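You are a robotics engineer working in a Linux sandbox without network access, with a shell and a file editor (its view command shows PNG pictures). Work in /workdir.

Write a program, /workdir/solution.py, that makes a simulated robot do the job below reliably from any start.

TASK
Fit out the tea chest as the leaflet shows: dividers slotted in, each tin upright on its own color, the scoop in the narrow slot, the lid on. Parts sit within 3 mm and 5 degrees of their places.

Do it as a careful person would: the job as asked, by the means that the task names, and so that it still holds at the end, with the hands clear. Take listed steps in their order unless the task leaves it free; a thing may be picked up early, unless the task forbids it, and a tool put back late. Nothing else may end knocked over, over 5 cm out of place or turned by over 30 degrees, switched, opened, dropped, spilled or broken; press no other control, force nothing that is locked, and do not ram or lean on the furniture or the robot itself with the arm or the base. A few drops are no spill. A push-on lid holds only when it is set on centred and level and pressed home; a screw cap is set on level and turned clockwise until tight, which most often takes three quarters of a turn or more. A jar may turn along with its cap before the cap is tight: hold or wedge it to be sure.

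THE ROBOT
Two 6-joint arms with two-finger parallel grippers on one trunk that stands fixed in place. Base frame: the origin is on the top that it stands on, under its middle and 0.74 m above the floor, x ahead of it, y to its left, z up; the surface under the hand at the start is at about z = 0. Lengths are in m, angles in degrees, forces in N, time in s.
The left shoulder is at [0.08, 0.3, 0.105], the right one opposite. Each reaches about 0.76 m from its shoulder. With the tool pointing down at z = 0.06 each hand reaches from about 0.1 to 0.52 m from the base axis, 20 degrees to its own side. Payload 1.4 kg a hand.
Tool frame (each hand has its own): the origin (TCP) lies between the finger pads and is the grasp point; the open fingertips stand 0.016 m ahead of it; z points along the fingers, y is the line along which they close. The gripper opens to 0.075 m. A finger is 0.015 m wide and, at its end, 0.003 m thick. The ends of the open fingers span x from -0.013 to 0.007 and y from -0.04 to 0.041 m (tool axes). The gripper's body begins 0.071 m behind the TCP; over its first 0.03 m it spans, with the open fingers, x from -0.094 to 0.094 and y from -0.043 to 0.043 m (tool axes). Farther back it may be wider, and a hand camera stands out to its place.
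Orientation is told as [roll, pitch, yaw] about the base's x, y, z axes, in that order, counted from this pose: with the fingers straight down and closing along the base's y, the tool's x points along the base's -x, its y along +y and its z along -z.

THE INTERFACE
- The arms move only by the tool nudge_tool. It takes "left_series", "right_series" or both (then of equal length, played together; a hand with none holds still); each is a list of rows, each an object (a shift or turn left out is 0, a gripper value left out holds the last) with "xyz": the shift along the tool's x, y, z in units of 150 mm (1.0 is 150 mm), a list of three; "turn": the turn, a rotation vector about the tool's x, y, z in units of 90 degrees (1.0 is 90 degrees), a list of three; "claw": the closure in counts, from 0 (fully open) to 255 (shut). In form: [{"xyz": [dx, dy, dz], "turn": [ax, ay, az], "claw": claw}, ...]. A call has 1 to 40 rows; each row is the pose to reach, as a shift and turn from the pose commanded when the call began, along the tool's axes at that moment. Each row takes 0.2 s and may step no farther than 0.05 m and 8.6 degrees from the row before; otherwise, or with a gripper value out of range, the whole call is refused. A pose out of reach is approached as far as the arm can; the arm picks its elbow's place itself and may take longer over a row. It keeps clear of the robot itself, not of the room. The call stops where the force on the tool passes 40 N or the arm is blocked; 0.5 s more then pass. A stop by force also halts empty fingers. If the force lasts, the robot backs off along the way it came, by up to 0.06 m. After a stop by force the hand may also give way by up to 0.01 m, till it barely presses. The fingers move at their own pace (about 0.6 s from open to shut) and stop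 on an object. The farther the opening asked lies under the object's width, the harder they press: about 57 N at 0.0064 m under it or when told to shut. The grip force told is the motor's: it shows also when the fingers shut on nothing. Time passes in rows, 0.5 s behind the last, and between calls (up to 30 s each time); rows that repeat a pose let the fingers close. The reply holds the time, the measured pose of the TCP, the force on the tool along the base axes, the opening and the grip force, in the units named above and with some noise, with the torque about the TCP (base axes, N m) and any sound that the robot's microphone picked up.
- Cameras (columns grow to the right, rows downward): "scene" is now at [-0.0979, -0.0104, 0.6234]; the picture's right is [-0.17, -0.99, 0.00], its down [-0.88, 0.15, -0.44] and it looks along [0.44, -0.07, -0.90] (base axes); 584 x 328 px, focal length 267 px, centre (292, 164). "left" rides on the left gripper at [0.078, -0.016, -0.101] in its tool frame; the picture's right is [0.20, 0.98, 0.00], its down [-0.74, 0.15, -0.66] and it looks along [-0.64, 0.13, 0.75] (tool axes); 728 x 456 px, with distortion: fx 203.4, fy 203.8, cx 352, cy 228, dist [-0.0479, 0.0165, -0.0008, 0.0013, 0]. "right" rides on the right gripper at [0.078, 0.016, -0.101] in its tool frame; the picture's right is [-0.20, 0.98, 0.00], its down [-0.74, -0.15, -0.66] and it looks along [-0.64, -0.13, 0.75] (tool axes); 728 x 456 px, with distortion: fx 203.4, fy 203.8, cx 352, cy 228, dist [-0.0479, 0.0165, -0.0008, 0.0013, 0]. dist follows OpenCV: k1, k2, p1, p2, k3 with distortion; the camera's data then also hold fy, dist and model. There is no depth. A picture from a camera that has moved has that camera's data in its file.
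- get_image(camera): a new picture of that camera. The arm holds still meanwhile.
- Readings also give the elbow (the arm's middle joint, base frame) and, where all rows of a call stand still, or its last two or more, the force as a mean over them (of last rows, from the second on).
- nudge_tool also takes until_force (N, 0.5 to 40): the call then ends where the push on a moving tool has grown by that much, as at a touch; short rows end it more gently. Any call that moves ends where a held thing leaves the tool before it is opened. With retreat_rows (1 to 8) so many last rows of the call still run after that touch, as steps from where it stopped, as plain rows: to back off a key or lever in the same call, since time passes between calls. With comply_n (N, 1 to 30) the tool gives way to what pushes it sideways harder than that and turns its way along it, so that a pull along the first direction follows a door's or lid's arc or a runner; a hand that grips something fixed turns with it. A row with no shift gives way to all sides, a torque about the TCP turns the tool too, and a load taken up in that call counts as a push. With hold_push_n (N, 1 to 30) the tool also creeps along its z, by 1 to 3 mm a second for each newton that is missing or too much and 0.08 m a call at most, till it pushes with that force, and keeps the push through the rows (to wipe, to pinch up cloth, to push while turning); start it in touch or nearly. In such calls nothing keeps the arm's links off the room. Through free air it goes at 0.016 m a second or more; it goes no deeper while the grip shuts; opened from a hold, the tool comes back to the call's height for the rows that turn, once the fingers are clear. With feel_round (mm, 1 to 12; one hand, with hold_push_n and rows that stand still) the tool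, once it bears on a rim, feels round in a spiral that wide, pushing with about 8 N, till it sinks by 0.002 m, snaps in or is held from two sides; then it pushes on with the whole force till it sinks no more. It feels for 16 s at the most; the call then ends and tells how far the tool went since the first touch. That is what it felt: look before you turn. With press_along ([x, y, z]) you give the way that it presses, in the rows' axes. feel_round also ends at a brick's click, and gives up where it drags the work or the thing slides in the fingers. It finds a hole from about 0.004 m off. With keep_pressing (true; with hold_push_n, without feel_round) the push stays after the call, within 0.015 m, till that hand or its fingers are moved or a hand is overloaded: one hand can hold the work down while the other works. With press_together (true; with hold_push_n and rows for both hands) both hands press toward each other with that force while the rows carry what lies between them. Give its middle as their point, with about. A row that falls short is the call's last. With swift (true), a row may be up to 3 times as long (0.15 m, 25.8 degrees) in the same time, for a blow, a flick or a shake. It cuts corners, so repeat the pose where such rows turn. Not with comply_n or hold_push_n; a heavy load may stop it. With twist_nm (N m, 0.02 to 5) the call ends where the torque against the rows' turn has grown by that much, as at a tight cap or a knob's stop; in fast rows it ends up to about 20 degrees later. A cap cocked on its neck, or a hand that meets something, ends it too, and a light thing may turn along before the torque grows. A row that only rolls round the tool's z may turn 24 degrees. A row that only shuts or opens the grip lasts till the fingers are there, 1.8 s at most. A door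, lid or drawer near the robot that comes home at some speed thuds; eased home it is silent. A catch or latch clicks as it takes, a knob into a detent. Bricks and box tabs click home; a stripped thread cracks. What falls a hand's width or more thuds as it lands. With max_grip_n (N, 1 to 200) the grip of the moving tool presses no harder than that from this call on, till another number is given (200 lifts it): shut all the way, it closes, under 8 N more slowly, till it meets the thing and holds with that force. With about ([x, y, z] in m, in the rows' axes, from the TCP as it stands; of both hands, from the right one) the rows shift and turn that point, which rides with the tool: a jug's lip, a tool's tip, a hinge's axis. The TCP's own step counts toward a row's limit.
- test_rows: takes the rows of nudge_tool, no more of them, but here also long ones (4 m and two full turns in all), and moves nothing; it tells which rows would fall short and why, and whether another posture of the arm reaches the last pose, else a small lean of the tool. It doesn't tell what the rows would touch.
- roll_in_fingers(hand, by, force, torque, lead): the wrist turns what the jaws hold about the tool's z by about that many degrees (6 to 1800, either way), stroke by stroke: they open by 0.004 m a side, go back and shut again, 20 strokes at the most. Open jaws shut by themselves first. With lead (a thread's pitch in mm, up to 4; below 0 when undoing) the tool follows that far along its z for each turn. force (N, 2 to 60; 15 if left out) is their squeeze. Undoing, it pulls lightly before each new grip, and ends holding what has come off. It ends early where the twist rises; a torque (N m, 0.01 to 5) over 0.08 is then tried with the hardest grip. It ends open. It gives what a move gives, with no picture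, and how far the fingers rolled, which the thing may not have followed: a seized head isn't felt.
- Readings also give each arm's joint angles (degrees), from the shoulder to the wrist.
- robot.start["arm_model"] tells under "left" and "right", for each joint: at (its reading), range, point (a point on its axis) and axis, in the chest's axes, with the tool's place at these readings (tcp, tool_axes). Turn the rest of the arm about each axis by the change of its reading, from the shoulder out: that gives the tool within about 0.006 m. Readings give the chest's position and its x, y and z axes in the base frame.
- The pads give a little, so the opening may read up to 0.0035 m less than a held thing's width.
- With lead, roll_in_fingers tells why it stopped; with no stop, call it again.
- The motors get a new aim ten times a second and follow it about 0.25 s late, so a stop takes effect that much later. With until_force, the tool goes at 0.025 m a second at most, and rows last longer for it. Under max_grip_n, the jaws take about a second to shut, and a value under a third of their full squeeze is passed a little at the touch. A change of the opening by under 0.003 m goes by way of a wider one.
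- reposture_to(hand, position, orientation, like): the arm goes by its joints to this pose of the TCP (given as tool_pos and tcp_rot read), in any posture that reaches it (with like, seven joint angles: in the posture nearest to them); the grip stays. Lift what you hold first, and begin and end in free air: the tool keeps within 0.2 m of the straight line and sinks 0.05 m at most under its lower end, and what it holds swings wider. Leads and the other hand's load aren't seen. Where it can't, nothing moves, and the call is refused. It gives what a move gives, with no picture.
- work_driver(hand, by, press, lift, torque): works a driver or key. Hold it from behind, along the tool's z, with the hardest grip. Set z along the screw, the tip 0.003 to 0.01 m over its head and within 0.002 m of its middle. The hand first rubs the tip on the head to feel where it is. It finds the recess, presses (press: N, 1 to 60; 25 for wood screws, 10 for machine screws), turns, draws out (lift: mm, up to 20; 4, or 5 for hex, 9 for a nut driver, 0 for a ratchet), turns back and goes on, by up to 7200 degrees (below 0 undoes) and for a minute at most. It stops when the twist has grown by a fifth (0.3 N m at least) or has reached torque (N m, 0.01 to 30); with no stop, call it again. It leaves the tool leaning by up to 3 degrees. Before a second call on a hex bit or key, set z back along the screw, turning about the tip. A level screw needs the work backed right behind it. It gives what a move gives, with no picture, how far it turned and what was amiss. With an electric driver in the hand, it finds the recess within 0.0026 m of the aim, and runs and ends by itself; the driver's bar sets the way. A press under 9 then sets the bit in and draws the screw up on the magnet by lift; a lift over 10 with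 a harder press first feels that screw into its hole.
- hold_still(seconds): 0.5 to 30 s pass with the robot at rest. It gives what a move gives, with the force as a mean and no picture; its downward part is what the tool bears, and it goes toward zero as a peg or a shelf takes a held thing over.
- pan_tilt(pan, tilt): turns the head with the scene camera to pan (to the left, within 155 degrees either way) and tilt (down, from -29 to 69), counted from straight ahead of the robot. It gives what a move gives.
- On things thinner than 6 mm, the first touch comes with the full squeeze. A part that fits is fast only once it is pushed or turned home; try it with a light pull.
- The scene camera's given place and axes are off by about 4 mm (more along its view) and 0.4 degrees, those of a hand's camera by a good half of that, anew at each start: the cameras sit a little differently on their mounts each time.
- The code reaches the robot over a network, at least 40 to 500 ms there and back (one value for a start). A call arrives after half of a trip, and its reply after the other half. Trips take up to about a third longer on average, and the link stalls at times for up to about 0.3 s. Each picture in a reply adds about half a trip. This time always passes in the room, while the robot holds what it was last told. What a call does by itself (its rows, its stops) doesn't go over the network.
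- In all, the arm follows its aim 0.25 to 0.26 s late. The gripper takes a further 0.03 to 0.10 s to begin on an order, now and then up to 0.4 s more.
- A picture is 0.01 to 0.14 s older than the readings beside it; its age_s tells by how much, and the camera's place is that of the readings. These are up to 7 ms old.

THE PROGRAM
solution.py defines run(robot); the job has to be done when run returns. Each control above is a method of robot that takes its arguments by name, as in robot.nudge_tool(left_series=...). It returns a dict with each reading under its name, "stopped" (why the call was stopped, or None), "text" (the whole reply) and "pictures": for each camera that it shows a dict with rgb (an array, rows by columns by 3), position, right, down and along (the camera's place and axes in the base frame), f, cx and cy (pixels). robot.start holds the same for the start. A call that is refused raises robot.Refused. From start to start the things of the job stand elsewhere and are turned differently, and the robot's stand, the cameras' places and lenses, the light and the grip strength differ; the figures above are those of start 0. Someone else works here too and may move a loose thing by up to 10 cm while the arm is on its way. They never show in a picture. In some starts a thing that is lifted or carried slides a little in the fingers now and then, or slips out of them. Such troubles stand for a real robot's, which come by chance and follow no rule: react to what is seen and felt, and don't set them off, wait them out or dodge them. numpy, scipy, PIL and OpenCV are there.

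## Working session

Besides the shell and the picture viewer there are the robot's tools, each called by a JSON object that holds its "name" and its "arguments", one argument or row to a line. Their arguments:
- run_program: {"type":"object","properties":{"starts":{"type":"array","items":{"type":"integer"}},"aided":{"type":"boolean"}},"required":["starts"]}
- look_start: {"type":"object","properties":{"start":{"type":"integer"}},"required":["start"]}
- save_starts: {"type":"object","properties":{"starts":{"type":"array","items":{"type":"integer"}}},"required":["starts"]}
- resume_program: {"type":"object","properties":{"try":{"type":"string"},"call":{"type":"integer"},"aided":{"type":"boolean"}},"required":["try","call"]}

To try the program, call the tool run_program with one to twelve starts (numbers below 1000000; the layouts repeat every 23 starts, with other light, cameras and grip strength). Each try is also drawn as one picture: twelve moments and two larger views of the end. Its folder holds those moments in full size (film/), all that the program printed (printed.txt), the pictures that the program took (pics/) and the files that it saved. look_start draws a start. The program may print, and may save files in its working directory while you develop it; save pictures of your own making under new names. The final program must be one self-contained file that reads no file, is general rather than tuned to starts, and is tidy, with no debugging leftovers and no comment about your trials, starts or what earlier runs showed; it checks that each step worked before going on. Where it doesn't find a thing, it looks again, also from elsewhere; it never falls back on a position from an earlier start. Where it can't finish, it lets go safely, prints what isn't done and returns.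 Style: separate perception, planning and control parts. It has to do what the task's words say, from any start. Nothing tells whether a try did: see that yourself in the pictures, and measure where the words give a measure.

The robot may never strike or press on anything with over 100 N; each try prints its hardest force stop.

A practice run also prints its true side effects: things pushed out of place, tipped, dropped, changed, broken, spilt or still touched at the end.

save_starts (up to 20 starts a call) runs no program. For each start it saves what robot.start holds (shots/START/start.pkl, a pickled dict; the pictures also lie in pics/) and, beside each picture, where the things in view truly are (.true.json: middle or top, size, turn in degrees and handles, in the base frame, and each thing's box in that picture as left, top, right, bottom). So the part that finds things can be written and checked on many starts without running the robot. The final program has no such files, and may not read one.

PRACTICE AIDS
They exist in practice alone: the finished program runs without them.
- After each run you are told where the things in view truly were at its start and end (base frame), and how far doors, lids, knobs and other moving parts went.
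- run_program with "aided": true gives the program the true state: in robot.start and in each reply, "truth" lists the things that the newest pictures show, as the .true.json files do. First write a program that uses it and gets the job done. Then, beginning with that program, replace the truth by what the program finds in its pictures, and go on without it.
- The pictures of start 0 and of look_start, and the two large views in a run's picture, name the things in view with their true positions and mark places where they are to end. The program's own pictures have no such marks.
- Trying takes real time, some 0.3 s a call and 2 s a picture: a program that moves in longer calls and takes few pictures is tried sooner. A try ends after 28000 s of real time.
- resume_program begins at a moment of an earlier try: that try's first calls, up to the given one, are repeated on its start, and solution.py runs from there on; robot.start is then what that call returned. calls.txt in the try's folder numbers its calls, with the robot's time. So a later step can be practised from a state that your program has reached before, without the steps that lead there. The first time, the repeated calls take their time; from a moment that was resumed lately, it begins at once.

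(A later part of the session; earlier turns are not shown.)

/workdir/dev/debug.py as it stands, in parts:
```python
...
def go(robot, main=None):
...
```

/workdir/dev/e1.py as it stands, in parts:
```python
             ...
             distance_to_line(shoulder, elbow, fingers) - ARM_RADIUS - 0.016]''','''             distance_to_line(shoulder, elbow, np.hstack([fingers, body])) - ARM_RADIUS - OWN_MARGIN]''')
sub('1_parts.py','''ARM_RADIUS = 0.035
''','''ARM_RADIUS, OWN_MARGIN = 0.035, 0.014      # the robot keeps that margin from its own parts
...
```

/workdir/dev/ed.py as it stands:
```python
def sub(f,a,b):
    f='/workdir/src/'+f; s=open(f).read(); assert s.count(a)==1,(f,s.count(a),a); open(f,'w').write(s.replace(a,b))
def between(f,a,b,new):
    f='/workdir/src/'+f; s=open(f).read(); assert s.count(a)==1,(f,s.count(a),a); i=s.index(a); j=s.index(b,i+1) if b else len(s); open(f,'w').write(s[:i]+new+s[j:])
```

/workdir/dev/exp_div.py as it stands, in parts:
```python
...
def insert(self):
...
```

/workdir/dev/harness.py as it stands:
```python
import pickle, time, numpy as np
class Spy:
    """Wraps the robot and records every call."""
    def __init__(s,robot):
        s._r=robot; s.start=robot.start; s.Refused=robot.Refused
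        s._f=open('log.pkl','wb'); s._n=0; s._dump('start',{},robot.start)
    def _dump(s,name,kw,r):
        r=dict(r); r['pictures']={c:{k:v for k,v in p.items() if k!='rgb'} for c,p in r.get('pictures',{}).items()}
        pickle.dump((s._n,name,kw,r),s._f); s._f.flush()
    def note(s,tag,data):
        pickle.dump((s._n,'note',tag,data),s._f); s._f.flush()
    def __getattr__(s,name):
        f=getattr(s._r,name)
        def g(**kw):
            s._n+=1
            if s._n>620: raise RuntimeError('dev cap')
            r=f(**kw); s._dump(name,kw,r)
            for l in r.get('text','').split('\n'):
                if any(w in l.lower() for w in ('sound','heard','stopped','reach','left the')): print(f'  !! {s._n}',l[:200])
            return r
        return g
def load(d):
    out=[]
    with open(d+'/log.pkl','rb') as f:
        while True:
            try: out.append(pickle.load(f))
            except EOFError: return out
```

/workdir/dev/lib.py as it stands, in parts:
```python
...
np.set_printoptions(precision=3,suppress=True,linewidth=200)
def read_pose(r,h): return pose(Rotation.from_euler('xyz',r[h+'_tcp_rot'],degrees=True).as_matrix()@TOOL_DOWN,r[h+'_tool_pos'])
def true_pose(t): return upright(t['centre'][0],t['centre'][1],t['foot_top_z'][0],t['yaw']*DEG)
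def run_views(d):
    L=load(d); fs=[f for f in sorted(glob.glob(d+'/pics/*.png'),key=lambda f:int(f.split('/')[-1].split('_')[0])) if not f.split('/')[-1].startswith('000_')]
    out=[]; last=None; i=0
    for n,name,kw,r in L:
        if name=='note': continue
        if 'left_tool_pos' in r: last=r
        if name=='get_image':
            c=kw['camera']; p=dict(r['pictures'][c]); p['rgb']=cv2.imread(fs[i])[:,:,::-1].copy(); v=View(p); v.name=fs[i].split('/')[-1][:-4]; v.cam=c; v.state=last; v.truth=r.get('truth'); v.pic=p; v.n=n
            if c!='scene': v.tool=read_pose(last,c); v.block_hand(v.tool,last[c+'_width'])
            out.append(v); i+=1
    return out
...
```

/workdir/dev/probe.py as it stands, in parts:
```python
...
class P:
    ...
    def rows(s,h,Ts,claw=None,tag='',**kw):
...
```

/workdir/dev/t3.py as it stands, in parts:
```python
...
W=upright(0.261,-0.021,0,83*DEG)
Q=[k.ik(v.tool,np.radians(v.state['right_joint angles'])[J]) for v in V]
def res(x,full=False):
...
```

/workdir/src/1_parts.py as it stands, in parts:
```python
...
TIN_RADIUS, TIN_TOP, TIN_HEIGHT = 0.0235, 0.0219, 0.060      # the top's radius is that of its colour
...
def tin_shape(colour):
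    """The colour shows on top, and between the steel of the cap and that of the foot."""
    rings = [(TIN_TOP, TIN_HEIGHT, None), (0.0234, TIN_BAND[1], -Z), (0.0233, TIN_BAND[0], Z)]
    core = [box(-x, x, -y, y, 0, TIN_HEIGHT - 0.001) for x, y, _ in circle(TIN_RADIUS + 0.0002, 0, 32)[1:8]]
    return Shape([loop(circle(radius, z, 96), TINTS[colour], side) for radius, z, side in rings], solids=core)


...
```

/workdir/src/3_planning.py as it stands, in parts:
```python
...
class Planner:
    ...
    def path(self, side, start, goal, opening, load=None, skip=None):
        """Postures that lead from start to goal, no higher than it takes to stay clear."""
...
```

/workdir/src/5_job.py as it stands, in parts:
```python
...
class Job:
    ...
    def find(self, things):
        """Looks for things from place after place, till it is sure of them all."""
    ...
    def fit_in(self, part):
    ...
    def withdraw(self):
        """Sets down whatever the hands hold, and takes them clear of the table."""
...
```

View /workdir/view/a.png

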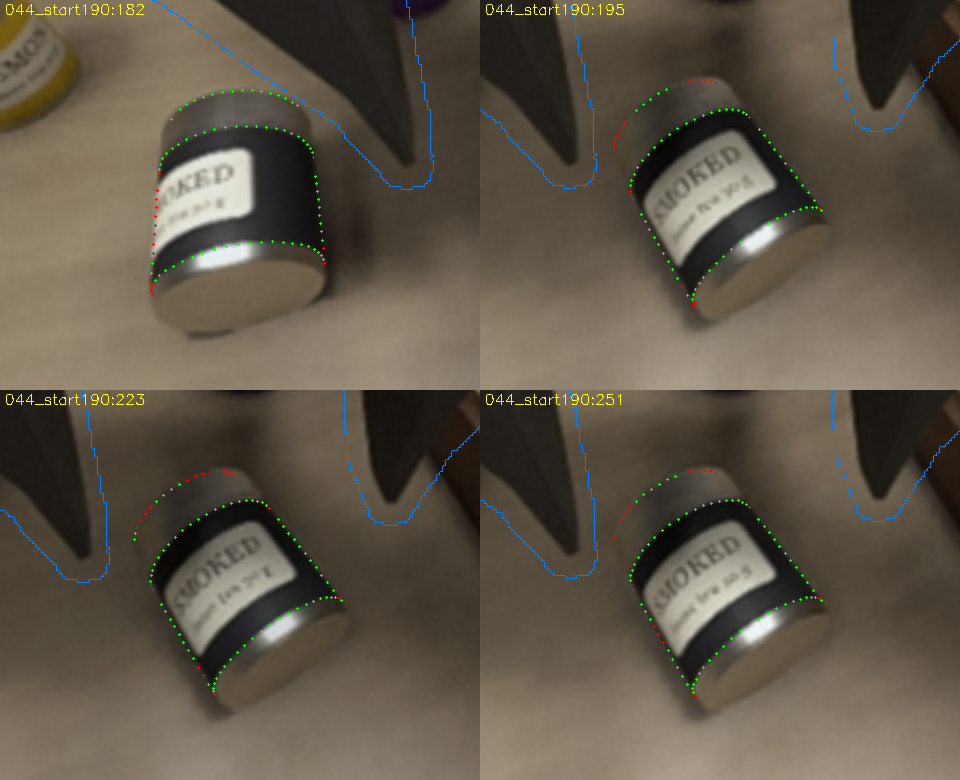

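```bash
cd /workdir/dev; cat > /tmp/e.py <<'EOF'
from ed import *
sub('1_parts.py', "0, TIN_HEIGHT - 0.001) for x, y, _ in circle", "0, TIN_HEIGHT + 0.0003) for x, y, _ in circle")
EOF
PYTHONPATH=.:$PYTHONPATH python3 /tmp/e.py; cat exp_div.py; cat > exp_drop.py <<'EOF'
"""practice only: opens the fingers in mid-carry, to try the recovery"""
from lib import *
import lib
def inject(job,kinds,seed,times=1):
    rng=np.random.default_rng(seed); done={}
    class R:
        def __init__(s,r,arm): s.r,s.arm=r,arm
        def __getattr__(s,n): return getattr(s.r,n)
        def nudge_tool(s,**kw):
            a=s.arm; rows=kw[a.name+'_series']
            if isinstance(a.part,kinds) and done.get(a.part.name,0)<times and len(rows)>12 and state['carry']:
                done[a.part.name]=done.get(a.part.name,0)+1
                k=int(rng.integers(2,max(3,len(rows)-9))); rows=[dict(r) for r in rows[:k+4]]
                rows[k]['claw']=int(255*(1-(a.part.width+0.008)/0.075)); rows[k+3]['claw']=255
                r=s.r.nudge_tool(**{a.name+'_series':rows}); r['stopped']='injected drop'
                print('  INJECT',a.part.name,'row',k,'of',len(kw[a.name+'_series']),r[a.name+'_tool_pos']); return r
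            return s.r.nudge_tool(**kw)
    state={'carry':False}
    f0=Arm.follow
    def follow(self,*a,**k):
        state['carry']=True
        try: return f0(self,*a,**k)
        finally: state['carry']=False
    Arm.follow=follow
    for a in job.arms.values(): a.robot=R(a.robot,a)
def tins(robot):
    job=Job(robot); w=job.workplace; seed=int(abs(robot.start['left_tool_pos'][0]*1e6+robot.start['right_joint angles'][3]*10))
    inject(job,(Tin,),seed)
    job.find([job.chest,w.lid,w.rest,*w.tins,w.scoop])
    for t in w.tins:
        print('==',t.name)
        try: job.fit_in(t)
        except Setback as e: print('Stopped',e); job.withdraw()
    job.withdraw()
EOF
cat > ../solution.py <<'EOF'
import sys; sys.path.insert(0,'/workdir/dev')
import debug, exp_drop
def run(robot): debug.go(robot, exp_drop.tins)
EOF
```

```text
"""experiment: the divider's entry, repeated"""
import debug, lib
from lib import *
def insert(self):
    self.arm.close_in(self.goal(self.part.depth + 0.022)); self.look()
    plan=([0,1,0,1,2,5,0,1] if self.part.name.startswith('long') else [0,1,2,3]) if not getattr(self.part,'tested',0) else []
    self.part.tested=1
    for k,a in enumerate(plan+list(range(6))):
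        c0=self.chest.pose
        r=self.enter(a)
        print('RESULT',self.part.name[:5],a,'+' if r else '-','REV' if (self.arm.held @ self.way)[0, 0] < 0 else 'cam','chest',round(gap_between(c0,self.chest.pose)[0]*1000,1),round(gap_between(c0,self.chest.pose)[1]/DEG,1))
        if k>=len(plan) and r and self.go_down(): return
        self.lift_out()
    raise BadGrip('no')
def main(robot):
    DividerFitting.insert=insert
    job=Job(robot); w=job.workplace
    job.find([job.chest,w.lid,w.rest,*w.tins,w.scoop])
    for p in w.dividers:
        print('==',p.name); job.fit_in(p)
```

{"name": "run_program", "arguments": {
  "starts": [184,185,189,191]
}}

```text
start 184: the program ran to its end; ended at 353 s after 175 calls; force stops 0; side effects: none; picture: runs/045_start184/film.png
truly, at the start (base frame, m): tea chest middle [0.235, -0.176, 0.023], turned 91.0 degrees; long divider middle [0.226, -0.417, 0.027], turned -87.0 degrees; short divider middle [0.19, -0.419, 0.027], turned -87.0 degrees; short divider middle [0.154, -0.421, 0.027], turned -87.0 degrees; red tea tin middle [0.317, -0.002, 0.03], turned -50.0 degrees; green tea tin middle [0.071, 0.092, 0.03], turned -37.0 degrees; blue tea tin middle [0.302, 0.17, 0.03], turned -17.0 degrees; yellow tea tin middle [0.427, 0.166, 0.03], turned 22.0 degrees; purple tea tin middle [0.067, -0.091, 0.03], turned 161.0 degrees; black tea tin middle [0.403, -0.082, 0.03], turned 121.0 degrees; tea scoop middle [0.215, 0.107, 0.009], turned 108.0 degrees; tea chest lid middle [0.37, -0.385, 0.032], turned -90.0 degrees; large tier middle [0.37, 0.37, 0.017], turned -90.0 degrees; small tier middle [0.205, 0.36, 0.017], turned -90.0 degrees; leaflet middle [0.569, -0.13, 0.133], turned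 -90.0 degrees; medium tier middle [0.39, 0.535, 0.017], turned -90.0 degrees
truly, at the end (base frame, m): tea chest middle [0.235, -0.176, 0.023], turned 91.0 degrees; long divider middle [0.226, -0.417, 0.027], turned -87.0 degrees; short divider middle [0.19, -0.419, 0.027], turned -87.0 degrees; short divider middle [0.154, -0.421, 0.027], turned -87.0 degrees; red tea tin middle [0.185, -0.233, 0.038], turned -19.0 degrees; green tea tin middle [0.185, -0.178, 0.038], turned -81.0 degrees; blue tea tin middle [0.184, -0.118, 0.038], turned -63.0 degrees; yellow tea tin middle [0.241, -0.232, 0.038], turned -97.0 degrees; purple tea tin middle [0.24, -0.176, 0.038], turned 41.0 degrees; black tea tin middle [0.24, -0.119, 0.038], turned 136.0 degrees; tea scoop middle [0.215, 0.107, 0.009], turned 108.0 degrees; tea chest lid middle [0.37, -0.385, 0.032], turned -90.0 degrees

start 185: the program ran to its end; ended at 369 s after 168 calls; force stops 0; side effects: none; picture: runs/045_start185/film.png
truly, at the start (base frame, m): tea chest middle [0.378, 0.193, 0.023], turned -163.0 degrees; long divider middle [0.2, -0.03, 0.027], turned -83.0 degrees; short divider middle [0.164, -0.035, 0.027], turned -83.0 degrees; short divider middle [0.128, -0.039, 0.027], turned -83.0 degrees; red tea tin middle [0.193, 0.261, 0.03], turned -175.0 degrees; green tea tin middle [0.379, 0.578, 0.03], turned 77.0 degrees; blue tea tin middle [0.342, 0.44, 0.03], turned -100.0 degrees; yellow tea tin middle [0.599, 0.603, 0.03], turned -95.0 degrees; purple tea tin middle [0.218, 0.432, 0.03], turned -173.0 degrees; black tea tin middle [0.439, 0.371, 0.03], turned 112.0 degrees; tea scoop middle [0.134, 0.517, 0.009], turned 4.0 degrees; tea chest lid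 middle [0.491, -0.091, 0.032], turned -90.0 degrees; candelabra arm middle [0.349, -0.416, 0.051], turned 0.0 degrees; candelabra arm middle [0.349, -0.463, 0.051], turned 0.0 degrees; small tier middle [0.255, 0.71, 0.017], turned -90.0 degrees; candelabra arm middle [0.349, -0.51, 0.051], turned 0.0 degrees
truly, at the end (base frame, m): tea chest middle [0.378, 0.193, 0.023], turned -163.0 degrees; long divider middle [0.2, -0.03, 0.027], turned -83.0 degrees; short divider middle [0.164, -0.035, 0.027], turned -83.0 degrees; short divider middle [0.128, -0.039, 0.027], turned -83.0 degrees; red tea tin middle [0.447, 0.162, 0.038], turned 127.0 degrees; green tea tin middle [0.392, 0.145, 0.038], turned 4.0 degrees; blue tea tin middle [0.337, 0.128, 0.038], turned -142.0 degrees; yellow tea tin middle [0.429, 0.215, 0.038], turned -77.0 degrees; purple tea tin middle [0.375, 0.199, 0.038], turned -142.0 degrees; black tea tin middle [0.321, 0.182, 0.038], turned -5.0 degrees; tea scoop middle [0.134, 0.517, 0.009], turned 4.0 degrees; tea chest lid middle [0.491, -0.091, 0.032], turned -90.0 degrees

start 189: the program ran to its end; ended at 342 s after 175 calls; force stops 0; side effects: none; picture: runs/045_start189/film.png
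truly, at the start (base frame, m): tea chest middle [0.275, 0.008, 0.023], turned 172.0 degrees; long divider middle [0.246, -0.233, 0.027], turned -98.0 degrees; short divider middle [0.21, -0.228, 0.027], turned -98.0 degrees; short divider middle [0.175, -0.223, 0.027], turned -98.0 degrees; red tea tin middle [0.404, 0.284, 0.03], turned 77.0 degrees; green tea tin middle [0.496, 0.354, 0.03], turned 1.0 degrees; blue tea tin middle [0.437, -0.026, 0.03], turned 153.0 degrees; yellow tea tin middle [0.527, 0.282, 0.03], turned -6.0 degrees; purple tea tin middle [0.356, 0.181, 0.03], turned -25.0 degrees; black tea tin middle [0.158, 0.183, 0.03], turned 100.0 degrees; tea scoop middle [0.25, 0.207, 0.009], turned -71.0 degrees; tea chest lid middle [0.406, -0.251, 0.032], turned -89.0 degrees; divider rest middle [0.21, -0.228, 0.01], turned -98.0 degrees; large tier middle [0.42, 0.52, 0.017], turned -90.0 degrees; small tier middle [0.255, 0.51, 0.017], turned -90.0 degrees; candelabra arm middle [0.349, -0.616, 0.051], turned 0.0 degrees
truly, at the end (base frame, m): tea chest middle [0.275, 0.008, 0.023], turned 172.0 degrees; long divider middle [0.246, -0.233, 0.027], turned -98.0 degrees; short divider middle [0.21, -0.228, 0.027], turned -98.0 degrees; short divider middle [0.175, -0.223, 0.027], turned -98.0 degrees; red tea tin middle [0.324, -0.048, 0.038], turned 24.0 degrees; green tea tin middle [0.268, -0.04, 0.038], turned -66.0 degrees; blue tea tin middle [0.211, -0.032, 0.038], turned 148.0 degrees; yellow tea tin middle [0.333, 0.007, 0.038], turned -73.0 degrees; purple tea tin middle [0.276, 0.014, 0.038], turned 28.0 degrees; black tea tin middle [0.219, 0.022, 0.038], turned -28.0 degrees; tea scoop middle [0.25, 0.207, 0.009], turned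 -71.0 degrees; tea chest lid middle [0.406, -0.251, 0.032], turned -89.0 degrees

start 191: the program ran to its end; ended at 322 s after 153 calls; force stops 0; side effects: none; picture: runs/045_start191/film.png
truly, at the start (base frame, m): tea chest middle [0.271, 0.125, 0.023], turned -88.0 degrees; long divider middle [0.197, -0.093, 0.027], turned -100.0 degrees; short divider middle [0.162, -0.086, 0.027], turned -100.0 degrees; short divider middle [0.126, -0.08, 0.027], turned -100.0 degrees; red tea tin middle [0.436, 0.175, 0.03], turned -142.0 degrees; green tea tin middle [0.386, 0.415, 0.03], turned 73.0 degrees; blue tea tin middle [0.424, 0.033, 0.03], turned 11.0 degrees; yellow tea tin middle [0.394, 0.288, 0.03], turned -10.0 degrees; purple tea tin middle [0.46, 0.469, 0.03], turned -21.0 degrees; black tea tin middle [0.31, 0.362, 0.03], turned -111.0 degrees; tea scoop middle [0.23, 0.382, 0.009], turned 91.0 degrees; tea chest lid middle [0.401, -0.165, 0.032], turned -90.0 degrees; candelabra arm middle [0.349, -0.516, 0.051], turned 0.0 degrees; leaflet middle [0.619, 0.12, 0.133], turned -90.0 degrees; candelabra arm middle [0.349, -0.563, 0.051], turned 0.0 degrees; candelabra arm middle [0.349, -0.61, 0.051], turned 0.0 degrees
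truly, at the end (base frame, m): tea chest middle [0.271, 0.125, 0.023], turned -88.0 degrees; long divider middle [0.197, -0.093, 0.027], turned -100.0 degrees; short divider middle [0.162, -0.086, 0.027], turned -100.0 degrees; short divider middle [0.126, -0.08, 0.027], turned -100.0 degrees; red tea tin middle [0.319, 0.184, 0.038], turned 176.0 degrees; green tea tin middle [0.321, 0.127, 0.038], turned 106.0 degrees; blue tea tin middle [0.323, 0.071, 0.038], turned 35.0 degrees; yellow tea tin middle [0.261, 0.182, 0.038], turned -127.0 degrees; purple tea tin middle [0.264, 0.124, 0.038], turned -108.0 degrees; black tea tin middle [0.267, 0.069, 0.038], turned -154.0 degrees; tea scoop middle [0.23, 0.382, 0.009], turned 91.0 degrees; tea chest lid middle [0.401, -0.165, 0.032], turned -90.0 degrees
```

```bash
cd /workdir/runs; for d in 045*; do echo "--- $d"; grep -E "^==|INJECT|SETBACK|Stopped|Error|!!|plan fallen|find" $d/trace.txt | cut -c1-150; done
```

```text
--- 045_start184
  find 006 {'che': np.float64(1.52), 'lid': np.float64(1.65), 'div': np.float64(1.64), 'blu': np.float64(1.35), 'gre': np.float64(1.29), 'red': np.flo
== blue tin
== green tin
== red tin
== black tin
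== purple tin
== yellow tin
--- 045_start185
  find 006 {'che': np.float64(1.64), 'lid': np.float64(1.7), 'div': np.float64(1.35), 'blu': np.float64(1.45), 'gre': np.float64(1.48), 'red': np.floa
  find 012 {}
== blue tin
== green tin
== red tin
== black tin
== purple tin
== yellow tin
--- 045_start189
  find 006 {'che': np.float64(1.64), 'lid': np.float64(1.77), 'div': np.float64(1.6), 'blu': np.float64(1.46), 'gre': np.float64(1.5), 'red': np.float
== blue tin
== green tin
== red tin
== black tin
== purple tin
== yellow tin
--- 045_start191
  find 006 {'che': np.float64(1.66), 'lid': np.float64(1.73), 'div': np.float64(1.47), 'blu': np.float64(1.29), 'gre': np.float64(1.45), 'red': np.flo
== blue tin
== green tin
== red tin
== black tin
== purple tin
== yellow tin
```

```bash
cd /workdir; ls; wc -l src/*.py; cat solution.py; cat dev/exp_drop.py; cat dev/debug.py
```

```text
dev
pics
runs
shots
solution.py
src
start0
view
   108 src/0_head.py
   348 src/1_parts.py
   252 src/1b_things.py
   258 src/2_perception.py
   348 src/2b_eyes.py
   319 src/3_planning.py
   375 src/4_control.py
   320 src/5_job.py
  2328 total
import sys; sys.path.insert(0,'/workdir/dev')
import debug, exp_drop
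def run(robot): debug.go(robot, exp_drop.tins)
"""practice only: opens the fingers in mid-carry, to try the recovery"""
from lib import *
import lib
def inject(job,kinds,seed,times=1):
    rng=np.random.default_rng(seed); done={}
    class R:
        def __init__(s,r,arm): s.r,s.arm=r,arm
        def __getattr__(s,n): return getattr(s.r,n)
        def nudge_tool(s,**kw):
            a=s.arm; rows=kw[a.name+'_series']
            if isinstance(a.part,kinds) and done.get(a.part.name,0)<times and len(rows)>12 and state['carry']:
                done[a.part.name]=done.get(a.part.name,0)+1
                k=int(rng.integers(2,max(3,len(rows)-9))); rows=[dict(r) for r in rows[:k+4]]
                rows[k]['claw']=int(255*(1-(a.part.width+0.008)/0.075)); rows[k+3]['claw']=255
                r=s.r.nudge_tool(**{a.name+'_series':rows}); r['stopped']='injected drop'
                print('  INJECT',a.part.name,'row',k,'of',len(kw[a.name+'_series']),r[a.name+'_tool_pos']); return r
            return s.r.nudge_tool(**kw)
    state={'carry':False}
    f0=Arm.follow
    def follow(self,*a,**k):
        state['carry']=True
        try: return f0(self,*a,**k)
        finally: state['carry']=False
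    Arm.follow=follow
    for a in job.arms.values(): a.robot=R(a.robot,a)
def tins(robot):
    job=Job(robot); w=job.workplace; seed=int(abs(robot.start['left_tool_pos'][0]*1e6+robot.start['right_joint angles'][3]*10))
    inject(job,(Tin,),seed)
    job.find([job.chest,w.lid,w.rest,*w.tins,w.scoop])
    for t in w.tins:
        print('==',t.name)
        try: job.fit_in(t)
        except Setback as e: print('Stopped',e); job.withdraw()
    job.withdraw()
"""dev wrapper: runs the src program with logging and overlays"""
import lib, time, traceback, os, pickle
from lib import *
from harness import Spy
def go(robot, main=None):
    out0=sys.stdout; sys.stdout=open("trace.txt","w",buffering=1)
    spy=Spy(robot); os.makedirs('ov',exist_ok=True); t0=time.time()
    pic0=Eyes.picture
    def picture(self,camera):
        p=self.robot.get_image(camera=camera)['pictures'][camera]; v=View(p); v.pic=p; v.cam=camera; v.name=f'{spy._n:03d}'; v.items=[]; return v
    Eyes.picture=picture
    last={}
    hv0=Eyes.hand_view
    def hand_view(self,arm):
        v=hv0(self,arm); rs=[o.robot for o in (self,*self.arms.values())]
        for o in (self,*self.arms.values()): o.robot=None
        ov,self.overview=self.overview,None
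        pickle.dump((self,arm.side,{k:x for k,x in v.pic.items() if k!='rgb'}),open(f'ov/{v.name}.pkl','wb'))
        self.overview=ov
        for o in (self,*self.arms.values()): o.robot=spy
        return v
    Eyes.hand_view=hand_view
    def flush():
        v=last.pop('v',None)
        if v is not None and v.items:
            cv2.imwrite(f'ov/{v.name}.jpg',overlay(v,v.items,2,blocked=v.blocked),[1,88])
    def add(v,shape,T):
        if last.get('v') is not v: flush()
        last['v']=v; v.items.append((shape,T))
    m0=Eyes.measure
    def measure(self,view,thing,reach):
        f=m0(self,view,thing,reach); add(view,thing.shape,f.pose@np.eye(4)); view.items[-1]=(thing.shape,inverse(view.pose)@f.pose)
        d=inverse(thing.pose)@f.pose
        print(f'    [{view.name}] {thing.name} r{reach} sup {f.support:.2f} n {f.points} d',(d[:3,3]*1000).round(1),np.degrees(turn_of(d)).round(1)); return f
    Eyes.measure=measure
    w0=Eyes.locate_within
    def locate_within(self,view,*a):
        if last.get('v') is not view: flush()
        last['v']=view; return w0(self,view,*a)
    Eyes.locate_within=locate_within
    h0=Eyes.locate_held
    def locate_held(self,arm,view,*a,**k):
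        try: return h0(self,arm,view,*a,**k)
        finally: add(view,arm.part.shape,inverse(view.pose)@arm.tool@arm.held)
    Eyes.locate_held=locate_held
    ov0=overlay
    def flush():
        v=last.pop('v',None)
        if v is not None and v.items:
            cv2.imwrite(f'ov/{v.name}.jpg',ov0(v,[(s,v.pose@T) for s,T in v.items],2),[1,88])
    try: (main or lib.run)(spy)
    except Exception: traceback.print_exc(file=sys.stdout)
    flush(); print("real time",round(time.time()-t0)); sys.stdout=out0

def resumed(robot,run,n):
    """the job as it was when hand picture n was taken"""
    eyes,arm,v=replay(run,n)
    job=Job.__new__(Job); job.eyes=eyes; job.workplace=eyes.workplace; job.chest=eyes.workplace.chest; job.arms=eyes.arms
    for o in (eyes,*eyes.arms.values()): o.robot=robot
    job.planner=Planner(job.workplace,{s:a.linkage for s,a in eyes.arms.items()},lambda p: eyes.overview is None or eyes.is_bare(p))
    robot.start={'pictures':{arm.name:v.pic for arm in eyes.arms.values()}}
    return job,arm
```

```bash
cd /workdir; cat src/5_job.py
```

```text
# ======================================================================================
# The job
# ======================================================================================

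CARRY_HEIGHT = 0.085      # of a part's foot, when it comes over the chest
FITTINGS = {Divider: DividerFitting, Tin: Fitting, Scoop: ScoopFitting, Lid: LidFitting}
LOOKOUTS = np.radians([[swing, shoulder, 80 - shoulder, 85, 0, 0]
                       for shoulder in (-10, 22) for swing in (70, 25, -20, -62)])


class Job:
    def __init__(self, robot):
        self.workplace = Workplace()
        self.chest = self.workplace.chest
        self.arms = {side: Arm(robot, side) for side in (1, -1)}
        self.eyes = Eyes(robot, self.arms, self.workplace)
        self.planner = Planner(self.workplace, {side: arm.linkage for side, arm in self.arms.items()},
                               self.eyes.is_bare)

    # ---- getting about

    def travel(self, arm, joints, opening=None):
        self.park(self.arms[-arm.side])
        self.go(arm, joints, opening)

    def go(self, arm, joints, opening=None):
        arm.regain_aim()
        linkage, start, end = arm.linkage, arm.joints, joints
        lead, tail = [], []
        if start[0] * arm.side > 100 * DEG:
            start = linkage.aloft(end[0])
            lead = paced(linkage, [arm.joints, start], 0.012)
        if end[0] * arm.side > 100 * DEG:
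            end = linkage.aloft(start[0])
            tail = paced(linkage, [end, joints], 0.012)
        path = self.planner.path(arm.side, start, end, max(arm.width, opening or 0), arm.load, arm.part)
        arm.follow([*lead, *path, *tail], opening)

    def park(self, arm):
        if np.abs(arm.joints - arm.linkage.parked).max() > 8 * DEG:
            self.go(arm, arm.linkage.parked)

    # ---- finding things

    def views(self):
        """Sets of pictures of the table: first the scene camera's, then one after another from the hands."""
        for arm in self.arms.values():
            self.park(arm)
        yield [self.eyes.scene_view(pan) for pan in (0, 25, -25)]
        for postures in (LOOKOUTS[:4], LOOKOUTS[4:]):
            for arm in self.arms.values():
                for joints in postures * [arm.side, 1, 1, 1, 1, 1]:
                    if arm.part is None and self.planner.is_clear(arm.side, joints, arm.width):
                        self.travel(arm, joints)
                        view = self.eyes.hand_view(arm)
                        self.eyes.block_robot(view, arm)
                        yield [view]

    def find(self, things):
        """Looks for things from place after place, till it is sure of them all."""
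        best = {thing: (0.7 * thing.sure, None) for thing in things}
        for number, views in enumerate(self.views()):
            if self.eyes.overview is None:
                self.eyes.find_leaflets(views[0])
            for thing in things:
                if thing.pose is None:
                    best[thing] = max(best[thing], *(self.eyes.best_sighting(view, thing) for view in views),
                                      key=lambda sighting: sighting[0])
                    if best[thing][0] > thing.sure:
                        thing.move_to(best[thing][1])
            if number == 0:
                self.eyes.keep_overview(views[0])
            print("  find", views[0].name, {t.name[:3]: round(best[t][0], 2) for t in things if t.pose is None or not number})  #DBG
            if all(thing.pose is not None for thing in things):
                break
        for thing in things:
            thing.move_to(best[thing][1])
        self.workplace.left_end = max([self.workplace.left_end] + [thing.pose[1, 3] for thing in things
                                                                   if thing.pose is not None])
        if self.chest in things and self.chest.pose is not None:
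            for arm in self.arms.values():
                arm.calibration.expect_chest(self.chest.pose, 0.012)

    def require(self, thing):
        if thing.pose is None:
            self.find([thing])
        if thing.pose is None:
            raise Setback(f"the {thing.name} can't be found")

    # ---- handling

    def look_at(self, arm, part, reaches=WIDELY):
        return self.eyes.locate_part(arm, self.eyes.hand_view(arm), part, reaches)[0]

    def approach(self, arm, part, tool):
        """Comes over a part with open fingers, and measures it and its neighbours."""
        self.travel(arm, arm.linkage.posture(shifted(tool, part.rise * Z)), self.planner.opening(part))
        view = self.eyes.hand_view(arm)
        try:
            self.eyes.locate_part(arm, view, part)
        except Lost:
            if isinstance(part, Tin) and part not in self.chest.contents and self.eyes.has_fallen(arm, view, part):
                raise Setback(f"the {part.name} has fallen over") from None
            raise
        self.eyes.check_neighbours(view, self.workplace.holder(part))

    def pick(self, arm, part, grip):
        holder, opening, goal = self.workplace.holder(part), self.planner.opening(part), part.pose @ grip
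        for _ in range(3):
            arm.close_in(shifted(goal, 0.025 * Z))
            goal = self.look_at(arm, part) @ grip
            if stray(finger_points(opening)[:16], arm.tool, goal) < 0.15 * (opening - part.width) + 0.0005:
                break
        arm.glide(goal)
        arm.set_fingers(0)
        if not part.width - 0.004 < arm.width < part.width + 0.003:
            raise Setback(f"the fingers missed the {part.name}")
        try:
            seen = self.look_at(arm, part, NEARBY)
            arm.held = inverse(arm.tool) @ seen
        except Lost:
            arm.held = inverse(grip)
        arm.part = part
        d = arm.held @ grip  #DBG
        print("  width", arm.width, "held vs plan", (d[:3, 3] * 1000).round(1), np.degrees(turn_of(d)).round(1), np.degrees(arm.joints).round())  #DBG
        try:
            arm.glide(shifted(arm.tool, part.rise * Z))
        finally:
            if not arm.is_empty:      # else it has sunk back to where it stood
                holder.contents.pop(part, None)
                part.offset = upright()

    def let_go(self, arm, opening, rise):
        arm.part = None
        arm.set_fingers(opening)
        arm.glide(shifted(arm.tool, rise * Z))

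    def set_down(self, arm, part, tool):
        spot = stood_up(tool @ arm.held, 0)
        self.travel(arm, arm.linkage.posture(shifted(tool, part.rise * Z)))
        self.eyes.locate_held(arm, self.eyes.hand_view(arm))
        arm.close_in(shifted(spot @ inverse(arm.held), 0.02 * Z))
        arm.glide(shifted(spot @ inverse(arm.held), -0.003 * Z), stride=0.005, until_force=20)
        part.pose, part.measured, part.relay_cost = spot, spot, 2 * part.relay_cost
        self.let_go(arm, part.opening, part.rise)

    def viewpoint(self, arm, tool):
        """A posture near a pose over the chest, from which the camera sees the tins past the lid."""
        options = []
        for offset in np.vstack([circle(radius, 0, 12) for radius in (0.11, 0.14, 0.18)]):
            joints = arm.linkage.raised(arm.linkage.posture(shifted(tool, offset)), 0)
            if self.planner.is_clear(arm.side, joints, arm.width, arm.load, arm.part):
                share = self.eyes.in_sight(arm, arm.linkage.tool(joints), self.chest)
                options.append((min(share, 0.6) - 2 * np.linalg.norm(offset), joints))
        print("  viewpoints", sorted(round(o[0], 2) for o in options)[-3:], len(options))  #DBG
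        if not options:
            raise BadGrip("there is no room to look at the chest")
        return max(options, key=lambda option: option[0])[1]

    def check_chest(self, arm, above):
        """Looks past the lid whether the chest still stands where the empty hand measured it."""
        tops = self.chest.landmarks.edges[:, :3]
        if arm.survey is None or arm.part.tries > 1 or stray(tops, arm.surveyed_chest, self.chest.pose) > 0.014:
            raise BadGrip("the chest has to be measured anew")
        self.travel(arm, self.viewpoint(arm, arm.linkage.tool(above)))
        fit = self.eyes.by_landmarks(self.eyes.hand_view(arm), self.chest, self.chest.pose)
        print("  check", round(fit.support, 2), fit.points, round(stray(tops, fit.pose, self.chest.pose), 4))  #DBG
        if fit.support < 0.55 or stray(tops, fit.pose, self.chest.pose) > 0.02:
            raise BadGrip("the chest has moved")

    def seat(self, arm, part):
        """Sets a part into the chest, unless the chest turns out to have moved too far for that."""
        tool = self.planner.seat_options(arm.side, part, inverse(arm.held)[None])[0].tool
        seat, joints = inverse(self.chest.pose) @ tool @ arm.held, arm.linkage.posture(tool)
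        above = arm.linkage.raised(joints, CARRY_HEIGHT - seat[2, 3])
        print("  seat", np.degrees(joints).round())  #DBG
        if isinstance(part, Lid):
            self.check_chest(arm, above)
        self.travel(arm, above)
        fitting = FITTINGS[type(part)](arm, self.eyes, self.chest, seat)
        fitting.look()
        distance, angle = gap_between(fitting.goal(0), tool)
        if distance > 0.02 or angle > 10 * DEG:
            return False
        fitting.insert()
        self.chest.contents[part], part.tries = seat, part.tries + 1
        self.chest.move_to(self.chest.pose)
        self.let_go(arm, self.planner.opening(part), 0.05)
        if isinstance(part, Lid):
            self.go(arm, arm.calibration.joints(arm.survey[0]))
        view = self.eyes.hand_view(arm)
        _, chest = self.eyes.locate_part(arm, view, part)
        if not isinstance(part, Lid):
            self.eyes.check_tins(view, chest)
        print("  PLACED", (part.offset[:3, 3] * 1000).round(2), np.degrees(turn_of(part.offset)).round(2))  #DBG
        return self.sits_well(part)

    def sits_well(self, part):
        return part in self.chest.contents and part.is_home()

    def survey(self, arm, lid, grip):
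        """Lets the empty hand measure the chest from where it will set the lid on."""
        cost, tool = self.planner.seat_options(arm.side, lid, grip[None])[0]
        self.arms[-arm.side].survey = arm.survey = None
        if np.isfinite(cost):
            self.travel(arm, arm.linkage.raised(arm.linkage.posture(tool), lid.rise), lid.opening)
            self.eyes.survey(arm, self.eyes.hand_view(arm))

    def fetch(self, part):
        """Takes a part, unless it has moved too far for the plan.  Tells whether it turns out to
        sit in its place already."""
        self.require(self.workplace.holder(part))
        leg = self.planner.next_leg(part)
        arm, before, grip = self.arms[leg.side], part.pose, inverse(part.pose) @ leg.start
        if isinstance(part, Lid):
            self.survey(arm, part, grip)
        self.approach(arm, part, leg.start)
        print("  RECHECK", (part.offset[:3, 3] * 1000).round(2), np.degrees(turn_of(part.offset)).round(2)) if part in self.chest.contents else None  #DBG
        if self.sits_well(part):
            return True
        distance, angle = gap_between(before, part.pose)
        cost = self.planner.table_options(arm.side, part, part.pose, grip[None], (0,))[0].cost
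        if distance < 0.025 and angle < 15 * DEG and np.isfinite(cost):
            self.pick(arm, part, grip)
        return False

    def advance(self, part):
        """Takes the next step with a part, and tells whether it then sits in its place."""
        self.require(self.chest)
        part = part.fallen or part
        arm = next((arm for arm in self.arms.values() if arm.part is part), None)
        if arm is None:
            return self.fetch(part)
        leg = self.planner.next_leg(part, arm.side, arm.held)
        if leg.end is not None:
            self.set_down(arm, part, leg.end)
        elif isinstance(part, FallenTin):
            arm.part, arm.held, part.tin.fallen = part.tin, arm.held @ LYING, None
        else:
            return self.seat(arm, part)
        return False

    # ---- setbacks

    def forget(self, thing):
        """Gives up a thing's place.  For a part in the chest or the rest, theirs is doubted first."""
        place = thing.pose
        if isinstance(thing, FallenTin):
            thing = thing.tin
            thing.fallen = None
        holder = self.workplace.holder(thing)
        thing.refuted.append(place)
        if len(thing.refuted) < 3:
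            holder.move_to(None)
        else:
            holder.contents.pop(thing, None)
            thing.move_to(None)

    def recover(self, unload):
        """Brings the hands up to a safe height, and if asked sets down what they hold."""
        for arm in self.arms.values():
            if arm.part is not None and arm.is_empty:
                part, arm.part = arm.part, None
                if self.workplace.holder(part) is part:
                    part.pose = part.measured = stood_up(arm.tool @ arm.held, 0)
            if arm.tool[2, 3] < 0.12:
                if arm.part is None:
                    arm.set_fingers(min(arm.width + RELEASE, arm.OPEN))
                arm.rise(0.125 - arm.tool[2, 3])
            if unload and arm.part is not None:
                self.set_down(arm, arm.part, self.planner.resting_place(arm.side, arm.part, arm.held))

    def fit_in(self, part):
        setback = None
        for _ in range(20):
            try:
                if setback is not None:
                    self.recover(isinstance(setback, BadGrip))
                setback = None
                if self.advance(part):
                    return
            except Setback as error:
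                setback = error
                print("  SETBACK", error)  #DBG
                if isinstance(error, Lost):
                    self.forget(error.thing)
        raise setback or Setback(f"the {part.name} doesn't sit in its place")

    def withdraw(self):
        """Sets down whatever the hands hold, and takes them clear of the table."""
        for _ in range(3):
            try:
                self.recover(True)
                for arm in self.arms.values():
                    self.park(arm)
                return
            except Setback as error:
                print(f"While withdrawing, {error}.")

    def to_do(self):
        return [part for part in self.workplace.parts if not self.sits_well(part)]

    def run(self):
        workplace = self.workplace
        try:
            self.find([self.chest, workplace.lid, workplace.rest, *workplace.tins, workplace.scoop])
            for _ in range(3 * len(workplace.parts)):
                if self.to_do():
                    print("==", self.to_do()[0].name)  #DBG
                    self.fit_in(self.to_do()[0])
        except Setback as error:
            print(f"Stopped, as {error}.")
        self.withdraw()
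        if self.to_do():
            print(f"Not in place: {', '.join(part.name for part in self.to_do())}.")


def run(robot):
    Job(robot).run()
```

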